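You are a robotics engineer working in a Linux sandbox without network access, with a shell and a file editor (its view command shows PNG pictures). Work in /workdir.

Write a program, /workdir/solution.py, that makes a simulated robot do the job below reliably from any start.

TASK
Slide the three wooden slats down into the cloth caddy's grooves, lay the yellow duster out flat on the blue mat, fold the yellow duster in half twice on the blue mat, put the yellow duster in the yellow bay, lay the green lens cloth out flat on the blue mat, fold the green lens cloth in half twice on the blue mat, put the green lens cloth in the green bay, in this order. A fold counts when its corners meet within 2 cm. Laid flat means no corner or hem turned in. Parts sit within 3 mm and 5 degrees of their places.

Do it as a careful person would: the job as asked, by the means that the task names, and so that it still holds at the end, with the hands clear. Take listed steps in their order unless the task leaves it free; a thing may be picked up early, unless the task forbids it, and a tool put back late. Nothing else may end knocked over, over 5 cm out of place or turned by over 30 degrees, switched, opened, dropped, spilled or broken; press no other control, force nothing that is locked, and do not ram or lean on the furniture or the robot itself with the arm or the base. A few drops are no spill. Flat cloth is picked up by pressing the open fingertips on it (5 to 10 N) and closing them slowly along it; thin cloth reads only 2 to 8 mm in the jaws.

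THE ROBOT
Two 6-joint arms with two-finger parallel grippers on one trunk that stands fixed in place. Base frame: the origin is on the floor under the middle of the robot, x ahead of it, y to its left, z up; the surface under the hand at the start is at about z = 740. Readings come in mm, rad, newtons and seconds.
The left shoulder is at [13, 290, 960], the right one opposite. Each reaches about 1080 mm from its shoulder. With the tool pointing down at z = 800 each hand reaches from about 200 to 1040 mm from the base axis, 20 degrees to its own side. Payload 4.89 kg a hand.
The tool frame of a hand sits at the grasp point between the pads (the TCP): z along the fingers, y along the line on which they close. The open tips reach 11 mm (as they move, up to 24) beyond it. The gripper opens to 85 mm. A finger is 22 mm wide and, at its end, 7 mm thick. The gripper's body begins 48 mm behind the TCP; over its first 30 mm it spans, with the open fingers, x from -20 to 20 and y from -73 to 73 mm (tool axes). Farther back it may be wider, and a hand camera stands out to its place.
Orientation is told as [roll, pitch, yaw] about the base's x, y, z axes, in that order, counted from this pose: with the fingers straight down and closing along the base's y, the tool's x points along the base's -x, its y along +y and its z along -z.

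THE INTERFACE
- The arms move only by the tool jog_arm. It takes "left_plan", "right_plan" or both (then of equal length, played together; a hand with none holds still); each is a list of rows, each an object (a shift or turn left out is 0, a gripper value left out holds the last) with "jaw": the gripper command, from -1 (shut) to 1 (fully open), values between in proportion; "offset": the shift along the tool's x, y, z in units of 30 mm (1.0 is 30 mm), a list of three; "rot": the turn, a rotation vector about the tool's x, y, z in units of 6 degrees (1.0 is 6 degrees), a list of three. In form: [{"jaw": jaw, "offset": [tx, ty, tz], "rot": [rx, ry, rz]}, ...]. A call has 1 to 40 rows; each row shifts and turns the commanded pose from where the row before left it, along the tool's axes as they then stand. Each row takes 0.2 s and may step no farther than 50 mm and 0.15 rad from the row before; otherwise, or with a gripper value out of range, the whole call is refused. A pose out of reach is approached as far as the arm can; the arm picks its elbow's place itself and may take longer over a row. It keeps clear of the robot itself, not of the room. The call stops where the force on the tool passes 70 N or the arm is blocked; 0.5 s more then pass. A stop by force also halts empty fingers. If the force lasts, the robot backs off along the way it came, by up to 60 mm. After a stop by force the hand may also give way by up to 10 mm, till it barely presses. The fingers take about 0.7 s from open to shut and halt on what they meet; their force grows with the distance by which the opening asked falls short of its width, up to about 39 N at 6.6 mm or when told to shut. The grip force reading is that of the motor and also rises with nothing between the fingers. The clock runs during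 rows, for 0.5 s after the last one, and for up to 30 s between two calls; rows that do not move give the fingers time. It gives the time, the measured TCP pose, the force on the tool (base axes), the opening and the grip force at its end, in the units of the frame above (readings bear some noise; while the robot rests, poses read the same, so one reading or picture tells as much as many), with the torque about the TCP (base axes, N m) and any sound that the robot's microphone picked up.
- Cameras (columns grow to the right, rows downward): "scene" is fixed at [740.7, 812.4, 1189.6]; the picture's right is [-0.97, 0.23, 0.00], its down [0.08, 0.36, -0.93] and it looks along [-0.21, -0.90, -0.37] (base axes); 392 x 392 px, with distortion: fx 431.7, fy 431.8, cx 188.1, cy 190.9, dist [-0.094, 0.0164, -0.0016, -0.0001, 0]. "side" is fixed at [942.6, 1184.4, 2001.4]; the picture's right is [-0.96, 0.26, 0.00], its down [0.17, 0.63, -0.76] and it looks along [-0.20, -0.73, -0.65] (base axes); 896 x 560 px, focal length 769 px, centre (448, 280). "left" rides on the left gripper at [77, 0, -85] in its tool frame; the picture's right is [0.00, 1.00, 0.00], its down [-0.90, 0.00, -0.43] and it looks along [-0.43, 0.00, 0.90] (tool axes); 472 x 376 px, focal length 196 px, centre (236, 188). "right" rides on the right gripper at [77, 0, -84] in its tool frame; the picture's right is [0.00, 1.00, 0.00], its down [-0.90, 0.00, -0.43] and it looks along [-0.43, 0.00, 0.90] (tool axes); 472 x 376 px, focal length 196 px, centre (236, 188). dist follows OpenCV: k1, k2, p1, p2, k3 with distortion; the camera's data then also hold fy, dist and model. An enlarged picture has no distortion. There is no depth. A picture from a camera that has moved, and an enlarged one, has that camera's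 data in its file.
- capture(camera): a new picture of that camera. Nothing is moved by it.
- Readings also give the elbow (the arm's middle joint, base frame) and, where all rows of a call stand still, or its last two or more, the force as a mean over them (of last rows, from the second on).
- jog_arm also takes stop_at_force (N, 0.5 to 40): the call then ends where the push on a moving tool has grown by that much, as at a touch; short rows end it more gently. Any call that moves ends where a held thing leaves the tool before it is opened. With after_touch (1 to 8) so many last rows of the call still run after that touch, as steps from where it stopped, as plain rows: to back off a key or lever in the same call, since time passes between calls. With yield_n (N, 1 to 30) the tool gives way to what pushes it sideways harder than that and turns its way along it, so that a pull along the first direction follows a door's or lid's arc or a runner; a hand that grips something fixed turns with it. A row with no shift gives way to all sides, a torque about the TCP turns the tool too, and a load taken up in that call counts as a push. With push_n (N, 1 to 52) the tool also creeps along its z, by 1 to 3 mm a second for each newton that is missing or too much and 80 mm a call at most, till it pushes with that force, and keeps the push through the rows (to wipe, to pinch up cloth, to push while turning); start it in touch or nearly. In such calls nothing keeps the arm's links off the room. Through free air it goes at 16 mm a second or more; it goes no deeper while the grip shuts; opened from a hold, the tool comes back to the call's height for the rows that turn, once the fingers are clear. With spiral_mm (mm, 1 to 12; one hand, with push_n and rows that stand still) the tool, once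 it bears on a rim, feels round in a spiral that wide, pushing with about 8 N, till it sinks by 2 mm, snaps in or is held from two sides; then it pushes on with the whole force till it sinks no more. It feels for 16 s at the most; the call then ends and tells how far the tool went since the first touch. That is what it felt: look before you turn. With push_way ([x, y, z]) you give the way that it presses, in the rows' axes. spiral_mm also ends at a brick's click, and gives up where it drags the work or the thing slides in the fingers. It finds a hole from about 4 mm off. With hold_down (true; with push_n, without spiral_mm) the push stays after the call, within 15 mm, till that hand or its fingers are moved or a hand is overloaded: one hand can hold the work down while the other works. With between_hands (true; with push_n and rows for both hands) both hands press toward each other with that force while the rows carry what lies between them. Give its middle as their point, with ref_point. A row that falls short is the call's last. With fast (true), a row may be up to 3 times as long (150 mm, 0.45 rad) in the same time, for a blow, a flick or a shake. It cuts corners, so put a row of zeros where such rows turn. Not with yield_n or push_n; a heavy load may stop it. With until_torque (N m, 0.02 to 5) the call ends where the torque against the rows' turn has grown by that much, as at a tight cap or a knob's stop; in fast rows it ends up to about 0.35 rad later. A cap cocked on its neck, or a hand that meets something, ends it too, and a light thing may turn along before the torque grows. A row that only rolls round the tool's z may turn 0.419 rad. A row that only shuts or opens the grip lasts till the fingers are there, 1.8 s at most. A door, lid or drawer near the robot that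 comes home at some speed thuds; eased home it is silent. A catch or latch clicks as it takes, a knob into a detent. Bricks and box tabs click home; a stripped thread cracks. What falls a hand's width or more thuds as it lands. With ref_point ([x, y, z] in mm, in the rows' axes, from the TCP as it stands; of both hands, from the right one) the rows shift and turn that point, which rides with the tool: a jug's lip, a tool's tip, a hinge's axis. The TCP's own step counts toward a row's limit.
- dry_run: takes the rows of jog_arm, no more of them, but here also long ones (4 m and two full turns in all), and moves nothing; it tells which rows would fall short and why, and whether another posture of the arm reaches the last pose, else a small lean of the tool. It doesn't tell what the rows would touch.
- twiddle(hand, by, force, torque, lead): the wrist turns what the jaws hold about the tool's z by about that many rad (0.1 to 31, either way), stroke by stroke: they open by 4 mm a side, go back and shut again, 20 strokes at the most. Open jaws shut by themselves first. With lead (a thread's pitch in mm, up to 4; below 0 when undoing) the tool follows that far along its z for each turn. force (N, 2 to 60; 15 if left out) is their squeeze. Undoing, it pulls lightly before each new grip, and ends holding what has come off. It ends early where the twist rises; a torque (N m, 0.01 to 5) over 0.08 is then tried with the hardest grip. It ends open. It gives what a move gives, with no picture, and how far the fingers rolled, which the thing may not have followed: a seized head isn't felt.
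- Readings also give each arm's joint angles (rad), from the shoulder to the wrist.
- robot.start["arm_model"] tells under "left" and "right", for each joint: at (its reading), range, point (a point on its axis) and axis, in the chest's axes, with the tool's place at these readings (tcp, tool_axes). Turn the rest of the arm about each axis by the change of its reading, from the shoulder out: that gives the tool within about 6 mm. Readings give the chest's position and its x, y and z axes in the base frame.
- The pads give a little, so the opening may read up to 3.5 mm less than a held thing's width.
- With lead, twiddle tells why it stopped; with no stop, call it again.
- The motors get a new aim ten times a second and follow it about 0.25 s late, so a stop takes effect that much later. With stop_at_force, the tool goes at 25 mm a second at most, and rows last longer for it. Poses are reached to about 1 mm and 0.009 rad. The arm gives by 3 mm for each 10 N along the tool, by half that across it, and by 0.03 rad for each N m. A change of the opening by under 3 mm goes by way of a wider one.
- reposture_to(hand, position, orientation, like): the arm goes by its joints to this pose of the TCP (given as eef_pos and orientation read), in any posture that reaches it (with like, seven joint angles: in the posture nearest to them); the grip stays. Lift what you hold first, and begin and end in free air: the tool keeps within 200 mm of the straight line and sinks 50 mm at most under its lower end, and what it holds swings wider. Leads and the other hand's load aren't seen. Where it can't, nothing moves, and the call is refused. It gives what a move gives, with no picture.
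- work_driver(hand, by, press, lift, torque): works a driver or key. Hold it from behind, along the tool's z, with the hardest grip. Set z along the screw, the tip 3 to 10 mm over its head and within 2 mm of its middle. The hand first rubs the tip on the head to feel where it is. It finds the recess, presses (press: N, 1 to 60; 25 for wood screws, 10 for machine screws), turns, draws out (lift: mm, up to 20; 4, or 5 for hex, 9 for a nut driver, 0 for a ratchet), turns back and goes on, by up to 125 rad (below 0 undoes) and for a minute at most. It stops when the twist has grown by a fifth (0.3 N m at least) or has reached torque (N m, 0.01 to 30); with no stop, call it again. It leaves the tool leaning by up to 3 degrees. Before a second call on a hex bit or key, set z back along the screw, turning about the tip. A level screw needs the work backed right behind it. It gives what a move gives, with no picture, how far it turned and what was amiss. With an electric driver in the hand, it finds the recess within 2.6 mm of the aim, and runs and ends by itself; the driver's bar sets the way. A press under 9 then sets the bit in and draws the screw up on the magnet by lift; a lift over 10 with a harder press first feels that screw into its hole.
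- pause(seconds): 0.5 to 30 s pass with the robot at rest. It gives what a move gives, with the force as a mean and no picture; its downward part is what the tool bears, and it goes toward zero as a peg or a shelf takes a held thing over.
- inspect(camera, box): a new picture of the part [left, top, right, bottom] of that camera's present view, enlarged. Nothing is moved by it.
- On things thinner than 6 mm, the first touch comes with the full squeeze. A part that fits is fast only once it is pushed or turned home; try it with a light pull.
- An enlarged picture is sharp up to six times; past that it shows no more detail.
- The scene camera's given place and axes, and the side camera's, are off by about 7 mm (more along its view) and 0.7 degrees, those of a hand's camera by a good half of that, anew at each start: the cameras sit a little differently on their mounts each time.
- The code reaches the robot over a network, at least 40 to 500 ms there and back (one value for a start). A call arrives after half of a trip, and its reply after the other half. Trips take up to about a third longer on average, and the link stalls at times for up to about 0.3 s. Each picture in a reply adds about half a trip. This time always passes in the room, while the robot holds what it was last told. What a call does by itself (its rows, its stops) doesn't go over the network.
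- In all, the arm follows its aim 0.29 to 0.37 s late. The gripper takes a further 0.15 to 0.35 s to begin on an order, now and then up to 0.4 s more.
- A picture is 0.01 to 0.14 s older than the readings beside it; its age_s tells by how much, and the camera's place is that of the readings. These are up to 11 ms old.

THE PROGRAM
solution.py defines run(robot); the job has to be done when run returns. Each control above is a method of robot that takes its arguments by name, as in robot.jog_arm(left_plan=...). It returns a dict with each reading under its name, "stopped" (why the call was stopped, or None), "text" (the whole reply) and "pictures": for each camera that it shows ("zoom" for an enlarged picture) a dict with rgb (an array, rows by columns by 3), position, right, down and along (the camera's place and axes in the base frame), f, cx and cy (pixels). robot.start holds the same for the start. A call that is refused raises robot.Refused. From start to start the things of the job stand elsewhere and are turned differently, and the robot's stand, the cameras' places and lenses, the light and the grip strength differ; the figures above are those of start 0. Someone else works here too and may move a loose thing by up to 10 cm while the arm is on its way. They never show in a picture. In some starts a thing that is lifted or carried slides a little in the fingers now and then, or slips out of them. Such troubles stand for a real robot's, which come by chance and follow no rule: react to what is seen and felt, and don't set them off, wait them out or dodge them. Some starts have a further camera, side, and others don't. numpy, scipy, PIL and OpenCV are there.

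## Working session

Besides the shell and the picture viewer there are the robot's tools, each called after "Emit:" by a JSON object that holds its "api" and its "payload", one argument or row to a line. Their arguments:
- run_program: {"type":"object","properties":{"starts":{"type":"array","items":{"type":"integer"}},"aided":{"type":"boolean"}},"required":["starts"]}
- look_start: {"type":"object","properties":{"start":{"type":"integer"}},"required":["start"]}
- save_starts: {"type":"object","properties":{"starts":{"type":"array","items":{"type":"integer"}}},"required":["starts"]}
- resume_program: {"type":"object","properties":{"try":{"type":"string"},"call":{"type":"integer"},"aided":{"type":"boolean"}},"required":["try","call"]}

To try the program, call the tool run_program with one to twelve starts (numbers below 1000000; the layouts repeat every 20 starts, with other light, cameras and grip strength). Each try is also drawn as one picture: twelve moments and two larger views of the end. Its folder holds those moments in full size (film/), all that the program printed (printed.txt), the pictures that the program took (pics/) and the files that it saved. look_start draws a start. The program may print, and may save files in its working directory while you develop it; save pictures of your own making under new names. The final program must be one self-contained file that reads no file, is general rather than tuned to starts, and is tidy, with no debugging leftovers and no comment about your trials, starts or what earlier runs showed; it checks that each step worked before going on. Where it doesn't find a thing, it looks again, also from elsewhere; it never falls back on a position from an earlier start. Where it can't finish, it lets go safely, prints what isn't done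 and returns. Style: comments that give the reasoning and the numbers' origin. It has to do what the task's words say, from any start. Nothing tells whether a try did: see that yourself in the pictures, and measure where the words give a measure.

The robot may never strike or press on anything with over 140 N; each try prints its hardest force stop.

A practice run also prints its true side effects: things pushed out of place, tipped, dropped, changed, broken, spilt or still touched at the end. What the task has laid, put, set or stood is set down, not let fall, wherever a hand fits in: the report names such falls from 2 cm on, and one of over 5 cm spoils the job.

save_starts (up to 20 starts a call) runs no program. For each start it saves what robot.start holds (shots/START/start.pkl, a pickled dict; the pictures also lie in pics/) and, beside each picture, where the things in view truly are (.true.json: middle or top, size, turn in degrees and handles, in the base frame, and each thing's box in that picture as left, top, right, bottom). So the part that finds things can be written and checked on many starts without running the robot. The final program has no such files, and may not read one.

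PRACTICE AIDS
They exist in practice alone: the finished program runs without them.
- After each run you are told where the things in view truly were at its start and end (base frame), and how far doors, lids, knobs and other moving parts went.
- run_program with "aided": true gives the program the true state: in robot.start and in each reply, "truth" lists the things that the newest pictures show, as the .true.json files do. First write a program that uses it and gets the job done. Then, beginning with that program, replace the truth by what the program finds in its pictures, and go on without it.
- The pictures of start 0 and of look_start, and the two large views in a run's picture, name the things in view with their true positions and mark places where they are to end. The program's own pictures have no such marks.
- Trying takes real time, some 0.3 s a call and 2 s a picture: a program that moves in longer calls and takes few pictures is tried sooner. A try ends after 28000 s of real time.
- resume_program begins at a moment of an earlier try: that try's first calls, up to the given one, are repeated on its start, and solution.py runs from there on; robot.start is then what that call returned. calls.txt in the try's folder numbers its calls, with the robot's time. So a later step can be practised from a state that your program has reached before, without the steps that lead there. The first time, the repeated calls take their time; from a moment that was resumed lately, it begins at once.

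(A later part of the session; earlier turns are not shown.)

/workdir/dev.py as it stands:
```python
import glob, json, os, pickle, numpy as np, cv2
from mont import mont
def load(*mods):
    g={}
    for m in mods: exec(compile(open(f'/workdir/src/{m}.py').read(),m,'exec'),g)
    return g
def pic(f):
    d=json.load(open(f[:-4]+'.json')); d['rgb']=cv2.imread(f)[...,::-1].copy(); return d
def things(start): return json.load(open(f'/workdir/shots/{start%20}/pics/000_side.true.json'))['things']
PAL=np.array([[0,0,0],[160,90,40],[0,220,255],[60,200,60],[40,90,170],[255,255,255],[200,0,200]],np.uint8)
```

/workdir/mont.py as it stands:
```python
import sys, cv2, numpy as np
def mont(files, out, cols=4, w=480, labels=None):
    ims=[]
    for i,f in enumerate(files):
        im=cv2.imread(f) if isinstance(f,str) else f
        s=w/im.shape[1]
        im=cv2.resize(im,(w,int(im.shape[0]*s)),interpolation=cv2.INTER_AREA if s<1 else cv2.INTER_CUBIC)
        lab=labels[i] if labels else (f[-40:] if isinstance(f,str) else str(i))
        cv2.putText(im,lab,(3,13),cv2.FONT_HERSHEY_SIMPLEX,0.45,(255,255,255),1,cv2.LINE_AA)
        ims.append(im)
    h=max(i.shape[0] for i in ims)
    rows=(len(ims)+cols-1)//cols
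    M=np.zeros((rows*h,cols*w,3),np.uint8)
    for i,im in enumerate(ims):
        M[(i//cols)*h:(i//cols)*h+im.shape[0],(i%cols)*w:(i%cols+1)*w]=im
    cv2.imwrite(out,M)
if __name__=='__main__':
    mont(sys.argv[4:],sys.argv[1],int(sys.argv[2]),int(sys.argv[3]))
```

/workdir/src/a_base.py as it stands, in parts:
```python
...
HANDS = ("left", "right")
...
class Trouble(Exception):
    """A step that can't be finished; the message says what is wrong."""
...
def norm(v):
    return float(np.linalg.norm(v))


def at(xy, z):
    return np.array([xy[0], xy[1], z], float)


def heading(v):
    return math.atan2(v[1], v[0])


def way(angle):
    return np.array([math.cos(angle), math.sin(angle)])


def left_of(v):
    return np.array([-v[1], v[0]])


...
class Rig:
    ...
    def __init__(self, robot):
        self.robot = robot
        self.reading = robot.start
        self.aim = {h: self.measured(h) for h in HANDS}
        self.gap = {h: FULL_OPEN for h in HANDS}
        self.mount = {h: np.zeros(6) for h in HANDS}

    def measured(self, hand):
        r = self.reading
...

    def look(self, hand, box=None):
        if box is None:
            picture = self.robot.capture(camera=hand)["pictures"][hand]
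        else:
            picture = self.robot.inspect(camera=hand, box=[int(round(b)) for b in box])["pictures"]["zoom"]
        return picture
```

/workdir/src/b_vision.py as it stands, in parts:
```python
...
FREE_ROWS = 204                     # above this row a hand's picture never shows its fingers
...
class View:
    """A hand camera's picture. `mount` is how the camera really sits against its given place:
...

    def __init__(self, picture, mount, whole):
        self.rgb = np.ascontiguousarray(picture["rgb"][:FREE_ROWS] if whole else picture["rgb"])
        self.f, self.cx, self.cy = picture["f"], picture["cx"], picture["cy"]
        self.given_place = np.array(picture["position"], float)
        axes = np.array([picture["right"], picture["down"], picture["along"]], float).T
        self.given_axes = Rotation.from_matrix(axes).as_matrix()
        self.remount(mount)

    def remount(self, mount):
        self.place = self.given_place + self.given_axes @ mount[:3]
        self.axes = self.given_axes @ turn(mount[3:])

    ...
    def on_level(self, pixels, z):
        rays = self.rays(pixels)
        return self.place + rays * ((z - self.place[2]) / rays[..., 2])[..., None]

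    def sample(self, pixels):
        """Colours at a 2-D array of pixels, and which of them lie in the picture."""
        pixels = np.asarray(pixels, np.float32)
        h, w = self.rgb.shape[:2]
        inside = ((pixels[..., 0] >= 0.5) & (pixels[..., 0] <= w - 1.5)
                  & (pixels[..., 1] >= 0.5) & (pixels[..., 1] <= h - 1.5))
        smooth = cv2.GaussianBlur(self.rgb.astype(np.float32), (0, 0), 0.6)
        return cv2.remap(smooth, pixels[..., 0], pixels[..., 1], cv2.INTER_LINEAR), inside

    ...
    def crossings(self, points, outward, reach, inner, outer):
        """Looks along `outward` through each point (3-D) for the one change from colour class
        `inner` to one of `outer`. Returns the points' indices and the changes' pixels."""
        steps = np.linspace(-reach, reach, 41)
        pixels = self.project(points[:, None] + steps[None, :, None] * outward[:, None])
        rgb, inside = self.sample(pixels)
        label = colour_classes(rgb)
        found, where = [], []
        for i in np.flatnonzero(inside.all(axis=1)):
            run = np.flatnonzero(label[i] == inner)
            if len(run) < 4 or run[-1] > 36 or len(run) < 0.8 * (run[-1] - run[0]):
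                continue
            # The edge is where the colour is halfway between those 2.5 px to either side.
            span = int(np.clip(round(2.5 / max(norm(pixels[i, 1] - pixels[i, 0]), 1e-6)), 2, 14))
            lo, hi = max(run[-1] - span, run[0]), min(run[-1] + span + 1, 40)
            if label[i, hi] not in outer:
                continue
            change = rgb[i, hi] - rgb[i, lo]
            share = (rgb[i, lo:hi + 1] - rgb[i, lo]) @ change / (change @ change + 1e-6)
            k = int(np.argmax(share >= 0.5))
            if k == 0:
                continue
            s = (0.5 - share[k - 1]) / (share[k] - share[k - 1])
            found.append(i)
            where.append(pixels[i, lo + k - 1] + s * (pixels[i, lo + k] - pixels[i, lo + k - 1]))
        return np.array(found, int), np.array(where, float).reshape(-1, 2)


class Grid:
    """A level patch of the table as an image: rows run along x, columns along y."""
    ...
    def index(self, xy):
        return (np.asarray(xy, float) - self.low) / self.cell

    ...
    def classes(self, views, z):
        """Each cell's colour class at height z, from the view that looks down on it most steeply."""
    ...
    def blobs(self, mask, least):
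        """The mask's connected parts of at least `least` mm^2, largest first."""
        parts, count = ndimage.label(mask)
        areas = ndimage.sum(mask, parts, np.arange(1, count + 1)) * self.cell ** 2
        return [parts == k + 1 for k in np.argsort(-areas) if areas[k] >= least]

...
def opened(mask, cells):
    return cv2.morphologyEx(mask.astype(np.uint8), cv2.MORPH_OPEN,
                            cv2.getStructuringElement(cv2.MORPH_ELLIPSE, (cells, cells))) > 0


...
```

View /workdir/v/a.png

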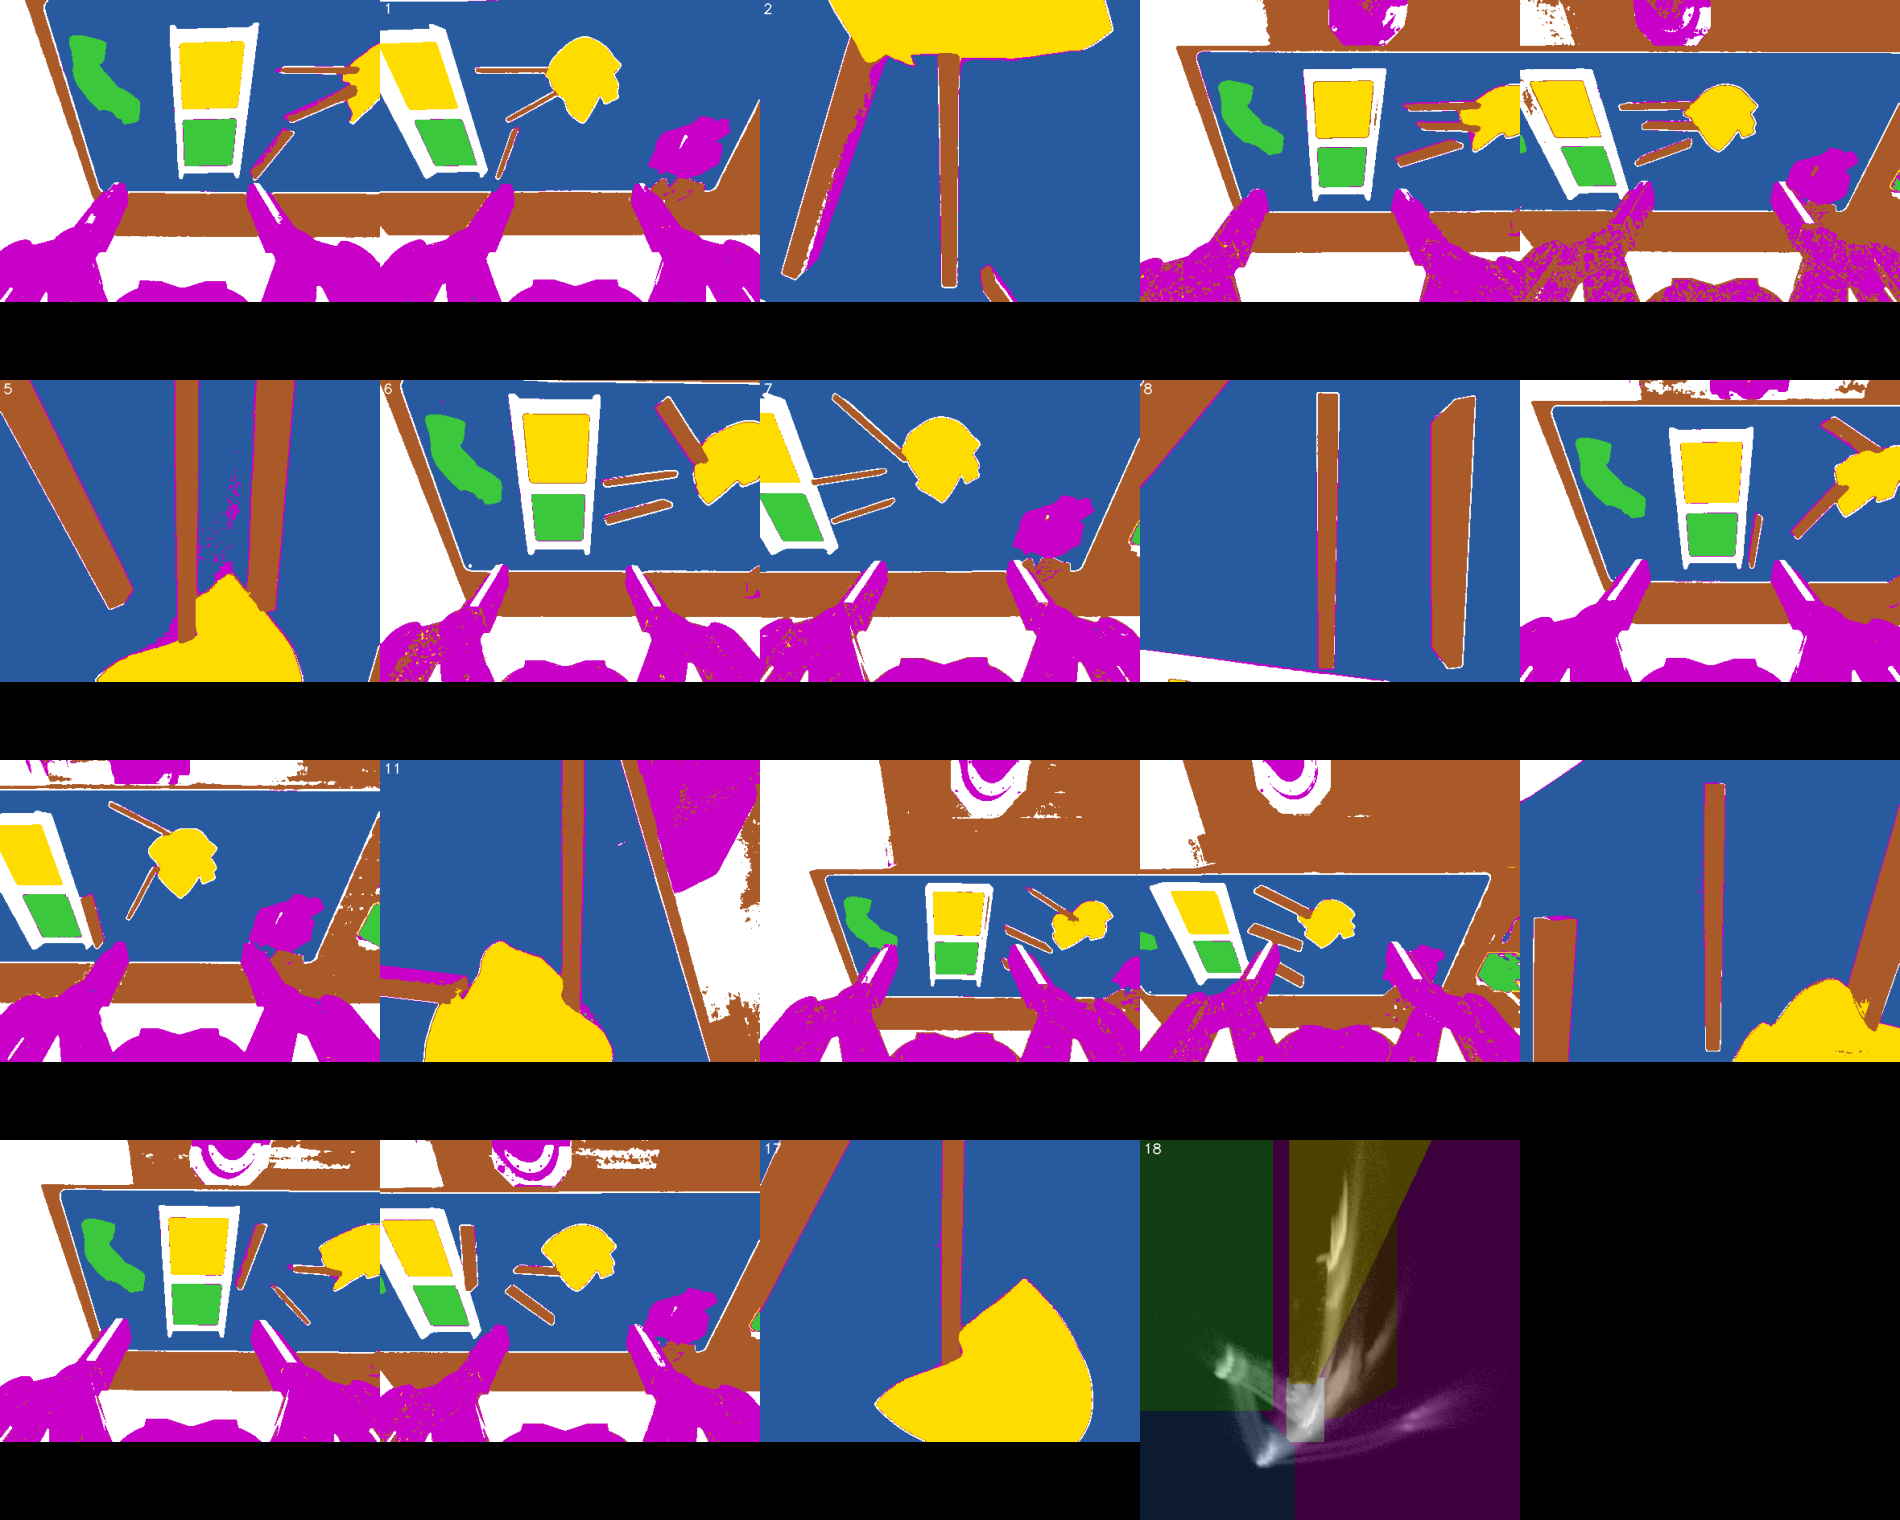

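```bash
cd /workdir; cat > src/c_things.py <<'E'


# ---------------------------------------------------------------- mat, caddy and slats

TABLE_Z = 740.0                     # from the robot's description
# The caddy and the slats, as measured on the things themselves (mm).
CADDY_LONG, CADDY_WIDE, CADDY_HIGH, CADDY_FLOOR = 398.0, 188.0, 40.0, 4.0
BAY_PITCH, LINER = 188.0, 160.0     # groove to groove; side of a bay's coloured liner
SLAT_LONG, SLAT_THICK, SLAT_HIGH = 179.0, 12.0, 46.0
FLOOR_Z = TABLE_Z + CADDY_FLOOR
WHOLE_TABLE = Grid((100, -800), (1100, 900), 3.0)


class Mat:
    def __init__(self, views):
        grid = WHOLE_TABLE
        parts = grid.blobs(opened(grid.classes(views, TABLE_Z) == MAT, 3), 30000)
        if not parts:
            raise Trouble("the blue mat isn't in sight")
        self.middle, self.long, self.wide, angle = grid.box(np.any(parts, axis=0))
        self.along = way(angle) * np.sign(way(angle)[1])    # toward the robot's left
        self.across = -left_of(self.along)                  # away from the robot

    def room(self, xy):
        """How far points lie inside the mat's edge."""
        d = np.asarray(xy)[..., :2] - self.middle
        return np.minimum(self.long / 2 - np.abs(d @ self.along), self.wide / 2 - np.abs(d @ self.across))


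class Caddy:
    def __init__(self, middle, angle):
        self.middle, self.angle = np.array(middle, float), float(angle)
        self.along = way(angle)                 # from the yellow bay to the green one
        self.across = left_of(self.along)

    def bay(self, colour):
        return self.middle + self.along * BAY_PITCH / 2 * (1 if colour == GREEN else -1)

    def groove(self, k):
        """The middle of the pair of grooves k = -1, 0 or 1."""
        return self.middle + self.along * BAY_PITCH * k

    def distance(self, xy):
        """How far points lie outside the caddy (below 0 inside)."""
        d = np.asarray(xy)[..., :2] - self.middle
        return np.maximum(np.abs(d @ self.along) - CADDY_LONG / 2, np.abs(d @ self.across) - CADDY_WIDE / 2)


def find_caddy(views, mat):
    """A yellow and a green patch, one bay apart, with white between and beside them."""
    grid = WHOLE_TABLE
    label = grid.classes(views, FLOOR_Z)
    on_mat = mat.room(grid.points(0)) > -40
    patches = {c: [grid.box(b)[0] for b in grid.blobs(opened((label == c) & on_mat, 5), 0.4 * LINER ** 2)]
               for c in (YELLOW, GREEN)}
    for yellow in patches[YELLOW]:
        for green in patches[GREEN]:
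            if abs(norm(green - yellow) - BAY_PITCH) < 25:
                return Caddy((yellow + green) / 2, heading(green - yellow))
    return None


def liner_edges(caddy, view, reach, colours):
    """Pixels on the liners' straight edges, each with its edge's outward normal and distance
    in the caddy's own axes."""
    axes = np.array([caddy.along, caddy.across])
    pixels, lines = [], []
    for colour in colours:
        centre = axes @ (caddy.bay(colour) - caddy.middle)
        for normal in np.array([(1, 0), (-1, 0), (0, 1), (0, -1)], float):
            local = centre + normal * LINER / 2 + np.outer(np.linspace(-62, 62, 17), left_of(normal))
            points = np.c_[caddy.middle + local @ axes, np.full(len(local), FLOOR_Z)]
            # A wall or a slat hides the edge next to it from a camera that is beyond it.
            toward = view.place - points
            rise = (toward[:, :2] @ (normal @ axes)) / toward[:, 2] * (CADDY_HIGH + 6)
            points = points[rise < 4.0]
            if len(points):
                outward = np.tile(at(normal @ axes, 0), (len(points), 1))
                _, found = view.crossings(points, outward, reach, colour, (WHITE, WOOD, OTHER))
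                pixels.extend(found)
                lines.extend([(*normal, centre @ normal + LINER / 2)] * len(found))
    return np.array(pixels).reshape(-1, 2), np.array(lines).reshape(-1, 3)


def fit_caddy(caddy, views, mount, free_caddy=True, free_mount=False, colours=(YELLOW, GREEN)):
    """Fits the caddy's place, or the camera's seat on its mount, or both, to the liners' edges.
    Returns the caddy, the mount and the edges' scatter in mm (inf if too few were seen)."""
    free = np.array([free_caddy] * 3 + [free_mount] * 6)
    scale = np.array([1, 1, 0.01, 1, 1, 1, 0.004, 0.004, 0.004])
    state = np.r_[caddy.middle, caddy.angle, mount]

    def apply(values):
        state[free] = values * scale[free]
        for view in views:
            view.remount(state[3:])
        return Caddy(state[:2], state[2])

    def misfit(values, edges):
        now = apply(values)
        axes = np.array([now.along, now.across])
        off = [np.sum((view.on_level(pixels, FLOOR_Z)[:, :2] - now.middle) @ axes.T * lines[:, :2], axis=1)
               - lines[:, 2] for view, (pixels, lines) in zip(views, edges)]
        # The mount is off by some 4 mm and 0.4 degrees: a weak pull toward the given one.
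        return np.concatenate(off + [0.3 * state[3:] / np.array([4, 4, 4, 0.007, 0.007, 0.007])])

    for reach in (18.0, 8.0, 5.0):
        caddy = apply(state[free] / scale[free])
        edges = [liner_edges(caddy, view, reach, colours) for view in views]
        lines = np.concatenate([e[1] for e in edges])
        if len(lines) < 24 or np.abs(lines[:, :2]).sum(axis=0).min() < 6:
            return caddy, state[3:].copy(), math.inf
        result = optimize.least_squares(misfit, state[free] / scale[free], args=(edges,),
                                        loss="cauchy", f_scale=reach / 14)
        caddy = apply(result.x)
    return caddy, state[3:].copy(), 1.48 * float(np.median(np.abs(result.fun[:-6])))
E
cat > t2.py <<'E'
from dev import *
import time
g=load('a_base','b_vision','c_things'); globals().update(g)
np.set_printoptions(precision=2,suppress=True,linewidth=200)
for s in (0,1,2,4,10,14,17,19):
    fs=sorted(f for f in glob.glob(f'runs/006_start{s}/pics/*.png') if 'side' not in f and '/000' not in f)
    V=[View(pic(f),np.zeros(6),'zoom' not in f) for f in fs]
    t=time.time()
    mat=Mat(V[:4]); c=find_caddy(V[:4],mat)
    T=things(s)
    print(s,'mat',mat.middle,round(mat.long),round(mat.wide),mat.along,T[5]['top'],'caddy',c.middle,np.degrees(c.angle).round(2),T[0]['centre'],T[0]['yaw'],round(time.time()-t,2))
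    for L,Z in ((160,744),(159,744),(161,744),(160,745),(160,743)):
        g['LINER']=L; g['FLOOR_Z']=Z
        t=time.time()
        c2,m,sc=fit_caddy(c,V[5:13],np.zeros(6),True,True)
        print('    ',L,Z,c2.middle,np.degrees(c2.angle).round(2),m[:3],np.degrees(m[3:]),round(sc,3),round(time.time()-t,2))
E
python3 t2.py
```

```text
0 mat [635.5  98.5] 1284 468 [-0.  1.] [670.0, 100.0, 740.0] caddy [ 634.75 -197.  ] 0.0 [635.0, -200.0, 760.0] -90.0 0.54
     160 744 [ 634.83 -199.15] 1.34 [-1.68  1.39 -1.87] [ 0.03  0.52 -1.23] 0.205 0.87
     159 744 [ 634.82 -199.17] 1.39 [-1.59  1.19 -0.77] [ 0.07  0.52 -1.28] 0.225 0.73
     161 744 [ 634.99 -199.15] -0.05 [-1.45  1.38 -3.27] [-0.06 -0.08  0.03] 0.415 0.87
     160 745 [ 634.83 -199.15] 1.34 [-1.67  1.81 -2.78] [ 0.03  0.51 -1.22] 0.206 0.72
     160 743 [ 634.83 -199.16] 1.35 [-1.68  0.96 -0.97] [ 0.03  0.52 -1.23] 0.207 0.69
1 mat [663.49  51.99] 1288 416 [-0.  1.] [720.0, 50.0, 740.0] caddy [ 681.25 -194.75] -0.46 [675.0, -200.0, 760.0] -91.0 0.4
     160 744 [ 675.25 -199.48] -0.72 [-1.7  -3.49 -2.09] [ 0.18 -0.33 -0.11] 0.17 0.92
     159 744 [ 675.37 -199.49] -0.75 [-1.79 -3.48 -0.96] [ 0.26 -0.32 -0.07] 0.238 0.76
     161 744 [ 675.4  -199.48] -0.64 [-2.23 -3.72 -3.31] [ 0.05 -0.25 -0.17] 0.353 0.89
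     160 745 [ 675.25 -199.48] -0.72 [-1.7  -3.06 -3.  ] [ 0.18 -0.33 -0.11] 0.168 0.98
     160 743 [ 675.25 -199.48] -0.72 [-1.7  -3.9  -1.19] [ 0.18 -0.33 -0.11] 0.171 0.87
2 mat [569.5 100. ] 1317 540 [-0.  1.] [570.0, 100.0, 740.0] caddy [ 538.   -181.25] 0.45 [540.0, -180.0, 760.0] -89.0 0.4
     160 744 [ 540.22 -180.7 ] 1.14 [-0.77 -4.63 10.1 ] [-0.28  0.44 -0.11] 0.336 0.92
     159 744 [ 540.12 -180.69] 0.91 [-0.38 -4.35 11.21] [-0.14  0.3   0.08] 0.233 0.9
     161 744 [ 540.5 -180.7] 1.01 [-1.1  -4.49  8.84] [-0.34  0.39 -0.  ] 0.521 1.04
     160 745 [ 540.22 -180.7 ] 1.13 [-0.77 -4.19  9.2 ] [-0.28  0.44 -0.11] 0.337 0.83
     160 743 [ 540.22 -180.7 ] 1.15 [-0.77 -5.07 11.01] [-0.28  0.44 -0.12] 0.332 0.78
4 mat [469.   98.5] 1296 537 [-0.  1.] [470.0, 100.0, 740.0] caddy [ 420.25 -173.  ] -0.92 [426.0, -172.0, 760.0] -91.0 0.38
     160 744 [ 425.65 -172.52] -1.27 [-0.4   6.26  0.81] [-0.08  0.04  0.22] 0.211 0.74
     159 744 [ 425.63 -172.53] -1.16 [-0.37  5.99  1.88] [-0.05  0.09  0.12] 0.232 0.68
     161 744 [ 425.82 -172.55] -2.21 [-0.4   6.42 -0.53] [-0.14 -0.36  1.07] 0.378 0.7
     160 745 [ 425.65 -172.52] -1.28 [-0.4   6.69 -0.1 ] [-0.08  0.04  0.23] 0.211 0.67
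     160 743 [ 425.65 -172.53] -1.26 [-0.4   5.83  1.71] [-0.08  0.05  0.22] 0.213 0.65
10 mat [520.   47.5] 1296 543 [-0.  1.] [520.0, 50.0, 740.0] caddy [ 494.5 -215. ] 0.91 [498.0, -216.0, 760.0] -89.0 0.33
     160 744 [ 498.74 -215.51] 1.84 [-0.67  1.63  6.5 ] [ 0.03  0.41 -1.  ] 0.34 0.69
     159 744 [ 498.64 -215.52] 1.72 [-0.34  1.82  7.61] [ 0.15  0.32 -0.91] 0.249 0.66
     161 744 [ 498.99 -215.53] 0.23 [-0.78  1.05  5.12] [-0.19 -0.2   0.51] 0.589 0.81
     160 745 [ 498.74 -215.51] 1.89 [-0.69  2.09  5.61] [ 0.03  0.44 -1.05] 0.337 0.75
     160 743 [ 498.74 -215.51] 1.85 [-0.68  1.22  7.41] [ 0.03  0.42 -1.01] 0.341 0.94
14 mat [568.56 102.16] 1308 544 [0.01 1.  ] [570.0, 100.0, 740.0] caddy [ 529.   -197.75] -0.45 [535.0, -200.0, 760.0] -90.0 0.37
     160 744 [ 534.4  -200.52] -0.28 [-0.45  1.9   7.79] [-0.08 -0.17 -0.25] 0.189 0.62
     159 744 [ 534.41 -200.53] -0.15 [-0.27  1.67  8.82] [-0.05 -0.14 -0.38] 0.251 0.64
     161 744 [ 534.77 -200.52] -0.58 [-0.83  1.74  6.4 ] [-0.21 -0.25  0.04] 0.376 0.79
     160 745 [ 534.4  -200.52] -0.28 [-0.45  2.33  6.89] [-0.08 -0.17 -0.25] 0.188 0.66
     160 743 [ 534.4  -200.52] -0.28 [-0.45  1.47  8.69] [-0.08 -0.17 -0.25] 0.19 0.73
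17 mat [469.  104.5] 1308 543 [-0.  1.] [470.0, 100.0, 740.0] caddy [ 452.5 -162.5] 1.82 [452.0, -163.0, 760.0] -89.0 0.34
     160 744 [ 452.31 -162.43] 1.34 [ 2.57 -0.4   4.86] [ 0.09 -0.21 -0.05] 0.274 0.72
     159 744 [ 452.22 -162.45] -0.06 [3.44 0.09 6.07] [ 0.26 -0.86  1.21] 0.227 0.73
     161 744 [ 452.63 -162.38] 1.51 [ 1.91 -0.76  3.49] [-0.08 -0.08 -0.19] 0.416 1.09
     160 745 [ 452.31 -162.43] 1.34 [2.56 0.02 3.96] [ 0.09 -0.21 -0.05] 0.274 1.29
     160 743 [ 452.31 -162.43] 1.34 [ 2.57 -0.83  5.77] [ 0.09 -0.21 -0.05] 0.274 1.12
19 mat [469.  49.] 1305 537 [-0.  1.] [470.0, 50.0, 740.0] caddy [ 436. -254.] 0.0 [435.0, -250.0, 760.0] -90.0 0.43
     160 744 [ 435.01 -250.53] 0.47 [ 0.6  -5.6   0.12] [-0.64  0.66 -0.59] 0.323 0.96
     159 744 [ 435.   -250.56] 0.2 [ 0.55 -4.61  1.61] [-0.35  0.59 -0.31] 0.261 1.13
     161 744 [ 434.55 -250.5 ] 0.53 [ 1.42 -5.22 -1.09] [-0.64  0.57 -0.69] 0.369 0.91
     160 745 [ 435.01 -250.53] 0.47 [ 0.6  -5.17 -0.78] [-0.64  0.66 -0.59] 0.325 0.8
     160 743 [ 435.01 -250.54] 0.47 [ 0.59 -6.04  1.02] [-0.64  0.66 -0.59] 0.326 0.81
```

```bash
cd /workdir; cat > t2.py <<'E'
from dev import *
import time
g=load('a_base','b_vision','c_things'); globals().update(g)
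np.set_printoptions(precision=2,suppress=True,linewidth=200)
for s in (0,2,19):
    fs=sorted(f for f in glob.glob(f'runs/006_start{s}/pics/*.png') if 'side' not in f and '/000' not in f)
    V=[View(pic(f),np.zeros(6),'zoom' not in f) for f in fs]
    mat=Mat(V[:4]); c=find_caddy(V[:4],mat)
    VV=V[5:13]+[V[0],V[2]]
    c2,m,sc=fit_caddy(c,VV,np.zeros(6),True,True)
    print(s,c2.middle,np.degrees(c2.angle).round(2),m[:3],np.degrees(m[3:]),round(sc,3))
    for v in VV:
        px,l=liner_edges(c2,v,5,(YELLOW,GREEN))
        r=np.sum((v.on_level(px,744)[:,:2]-c2.middle)@np.array([c2.along,c2.across]).T*l[:,:2],1)-l[:,2]
        o=''
        for k in np.unique(l.round(),axis=0):
            q=(l.round()==k).all(1); o+='(%d,%d,%d) %5.2f±%.2f '%(*k,r[q].mean(),r[q].std())
        print('  ',round(v.f),v.given_place,o)
E
python3 t2.py
```

```text
0 [ 634.83 -199.14] -0.0 [-0.93  1.46 -1.95] [ 0.05 -0.1  -0.02] 0.234
   196 [ 634.2 -172.5  983.5] (-1,0,-14) -0.28±0.12 (-1,0,174)  0.09±0.06 (0,-1,80) -0.03±0.15 (0,1,80) -0.11±0.06 (1,0,-14) -0.46±0.10 (1,0,174)  0.07±0.09 
   360 [ 634.1 -172.5  983.5] (-1,0,-14) -0.08±0.06 (0,-1,80)  0.01±0.07 (0,1,80)  0.04±0.05 (1,0,-14) -0.31±0.06 
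   196 [ 616.9 -198.9 1144.5] (-1,0,-14) -0.53±0.20 (0,-1,80) -0.41±0.18 (0,1,80) -0.23±0.24 (1,0,-14) -0.65±0.12 (1,0,174) -0.49±0.22 
   360 [ 616.9 -198.9 1144.5] (-1,0,-14) -0.33±0.08 (0,-1,80) -0.27±0.16 (0,1,80) -0.06±0.13 (1,0,-14) -0.16±0.10 (1,0,174)  0.12±0.15 
   196 [ 635.3 -225.7  984.7] (-1,0,-14) -0.41±0.10 (-1,0,174) -0.01±0.08 (0,-1,80) -0.01±0.07 (0,1,80) -0.12±0.20 (1,0,-14) -0.33±0.11 (1,0,174)  0.40±0.07 
   360 [ 635.3 -225.8  984.8] (-1,0,-14) -0.28±0.06 (0,-1,80)  0.05±0.08 (0,1,80)  0.02±0.07 (1,0,-14) -0.14±0.06 
   196 [ 554.2 -225.5  913.9] (-1,0,174)  0.11±0.06 (1,0,-14)  0.02±0.04 
   360 [ 554.2 -225.5  913.9] (-1,0,174)  0.31±0.02 (1,0,-14)  0.07±0.03 
   196 [ 353.7 -218.8 1203.6] (0,-1,80) -0.42±0.22 (0,1,80) -0.33±0.23 
   196 [ 601.5 -220.4 1204.6] (-1,0,174) -0.54±0.05 (0,-1,80) -0.22±0.22 (0,1,80) -0.45±0.25 (1,0,-14) -0.11±0.11 (1,0,174)  0.01±0.43 
2 [ 540.25 -180.7 ] 0.95 [-0.89 -5.36  9.81] [-0.45  0.4   0.08] 0.394
   196 [ 540.6 -153.7  983.9] (-1,0,-14) -0.29±0.10 (-1,0,174)  0.15±0.09 (0,-1,80) -0.17±0.28 (0,1,80) -0.00±0.11 (1,0,-14) -0.92±0.08 (1,0,174)  0.23±0.09 
   360 [ 540.5 -153.8  984. ] (-1,0,-14) -0.08±0.06 (0,-1,80)  0.16±0.17 (0,1,80)  0.07±0.07 (1,0,-14) -0.63±0.06 
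   196 [ 522.4 -180.  1144.7] (-1,0,-14) -1.47±0.12 (0,-1,80) -0.82±0.16 (0,1,80) -0.59±0.22 (1,0,-14) -0.36±0.14 (1,0,174) -0.20±0.20 
   360 [ 522.4 -180.  1144.7] (-1,0,-14) -1.01±0.09 (0,-1,80) -0.37±0.24 (0,1,80) -0.07±0.22 (1,0,-14)  0.08±0.08 (1,0,174)  0.93±0.12 
   196 [ 539.5 -206.7  984.5] (-1,0,-14) -0.47±0.09 (-1,0,174)  0.10±0.11 (0,-1,80) -0.14±0.10 (0,1,80) -0.21±0.17 (1,0,-14) -0.75±0.13 (1,0,174)  0.04±0.15 
   360 [ 539.4 -206.8  984.5] (-1,0,-14) -0.20±0.04 (0,-1,80)  0.06±0.04 (0,1,80)  0.06±0.11 (1,0,-14) -0.50±0.09 
   196 [ 460.  -206.5  914.3] (-1,0,174) -0.07±0.08 (1,0,-14) -0.05±0.06 
   360 [ 460.  -206.5  914.4] (-1,0,174)  0.28±0.04 (1,0,-14)  0.12±0.07 
   196 [ 352.8 -220.6 1204.2] (-1,0,174) -1.78±0.10 (0,-1,80) -1.80±0.13 (0,1,80) -0.24±0.16 (1,0,-14) -0.61±0.21 
   196 [ 603.4 -220.2 1204.6] (-1,0,-14) -1.53±0.12 (0,-1,80) -1.31±0.16 (0,1,80) -0.48±0.20 (1,0,174) -0.33±0.22 
19 [ 434.99 -250.55] 0.29 [ 0.72 -4.92  0.26] [-0.5   0.58 -0.41] 0.397
   196 [ 434.8 -224.   985. ] (-1,0,-14) -0.59±0.12 (-1,0,174) -0.09±0.08 (0,-1,80) -0.27±0.19 (0,1,80)  0.02±0.14 (1,0,-14) -0.62±0.11 (1,0,174)  0.41±0.11 
   360 [ 434.8 -224.1  985. ] (-1,0,-14) -0.38±0.06 (0,-1,80)  0.11±0.12 (0,1,80)  0.04±0.07 (1,0,-14) -0.32±0.07 
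   196 [ 416.8 -251.3 1144.8] (0,-1,80) -0.31±0.15 (0,1,80) -1.14±0.20 (1,0,-14) -0.62±0.17 (1,0,174) -0.79±0.11 
   360 [ 416.8 -251.3 1144.8] (0,-1,80)  0.13±0.19 (0,1,80) -0.68±0.18 (1,0,-14) -0.12±0.08 (1,0,174)  0.59±0.11 
   196 [ 435.9 -277.3  986.6] (-1,0,-14) -0.40±0.13 (-1,0,174)  0.28±0.08 (0,-1,80) -0.17±0.10 (0,1,80) -0.14±0.15 (1,0,-14) -0.83±0.13 (1,0,174) -0.13±0.11 
   360 [ 435.9 -277.3  986.7] (-1,0,-14) -0.20±0.05 (0,-1,80) -0.07±0.04 (0,1,80)  0.19±0.12 (1,0,-14) -0.49±0.06 
   196 [ 356.3 -277.7  915.6] (-1,0,174) -0.03±0.05 (0,-1,80)  0.04±0.05 (1,0,-14)  0.06±0.05 
   360 [ 356.3 -277.7  915.6] (-1,0,174)  0.28±0.04 (0,-1,80)  0.14±0.03 (1,0,-14)  0.13±0.05 
   196 [ 353.1 -220.7 1203.4] (-1,0,174) -1.74±0.11 (0,-1,80) -1.14±0.13 (0,1,80) -0.80±0.27 (1,0,-14)  0.16±0.15 (1,0,174) -0.42±0.17 
   196 [ 602.8 -221.5 1205.6] (0,-1,80) -0.06±0.13 (0,1,80) -1.30±0.21 (1,0,174)  0.30±0.15 
```

```bash
cd /workdir; python3 - <<'E'
import re
s=open('src/b_vision.py').read()
s=s.replace('''            change = rgb[i, hi] - rgb[i, lo]
            share = (rgb[i, lo:hi + 1] - rgb[i, lo]) @ change / (change @ change + 1e-6)
''','''            light = rgb[i, lo:hi + 1] ** 2.2 - rgb[i, lo] ** 2.2    # blur mixes light, not grey levels
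            share = light @ light[-1] / (light[-1] @ light[-1] + 1e-6)
''')
s=s.replace('''        self.rgb = np.ascontiguousarray(picture["rgb"][:FREE_ROWS] if whole else picture["rgb"])
''','''        rgb = picture["rgb"][:FREE_ROWS] if whole else picture["rgb"]
        self.rgb = cv2.GaussianBlur(rgb.astype(np.float32), (0, 0), 0.6) * np.float32(balance)
''').replace("def __init__(self, picture, mount, whole):","def __init__(self, picture, mount, whole, balance=(1, 1, 1)):")
s=s.replace('''        smooth = cv2.GaussianBlur(self.rgb.astype(np.float32), (0, 0), 0.6)
        return cv2.remap(smooth,''','''        return cv2.remap(self.rgb,''')
open('src/b_vision.py','w').write(s)
s=open('src/a_base.py').read()
s=s[:s.index('    def look(self')]+'''    def look(self, hand, box=None):
        """A picture of that hand's camera: the whole of it, or the part `box` enlarged."""
        if box is None:
            picture = self.robot.capture(camera=hand)["pictures"][hand]
        else:
            picture = self.robot.inspect(camera=hand, box=[int(round(b)) for b in box])["pictures"]["zoom"]
        return View(picture, self.mount[hand], box is None, self.balance[hand])
'''
s=s.replace('''        self.mount = {h: np.zeros(6) for h in HANDS}
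''','''        self.mount = {h: np.zeros(6) for h in HANDS}
        self.balance = {h: np.ones(3) for h in HANDS}
''')
open('src/a_base.py','w').write(s)
E
cat > t2.py <<'E'
from dev import *
import time
g=load('a_base','b_vision','c_things'); globals().update(g)
np.set_printoptions(precision=2,suppress=True,linewidth=200)
D=[]
for s in (0,1,2,4,10,14,17,19):
    fs=sorted(f for f in glob.glob(f'runs/006_start{s}/pics/*.png') if 'side' not in f and '/000' not in f)
    V=[View(pic(f),np.zeros(6),'zoom' not in f) for f in fs]
    mat=Mat(V[:4]); c=find_caddy(V[:4],mat); D.append((c,V[5:13]+[V[0],V[2]]))
for L,P in ((160,188),(159.5,188),(160,188.3),(160,188.6),(160.5,188.6),(160,189)):
    g['LINER']=L;g['BAY_PITCH']=P
    print(L,P,np.array([fit_caddy(c,V,np.zeros(6),True,True)[2] for c,V in D]))
E
python3 t2.py
```

```text
160 188 [0.16 0.17 0.21 0.17 0.2  0.2  0.19 0.24]
159.5 188 [0.23 0.26 0.23 0.25 0.24 0.24 0.23 0.27]
160 188.3 [0.2  0.2  0.22 0.2  0.2  0.22 0.23 0.25]
160 188.6 [0.26 0.25 0.26 0.26 0.26 0.23 0.24 0.32]
160.5 188.6 [0.18 0.18 0.27 0.17 0.2  0.22 0.22 0.26]
160 189 [0.33 0.27 0.34 0.3  0.33 0.26 0.27 0.37]
```

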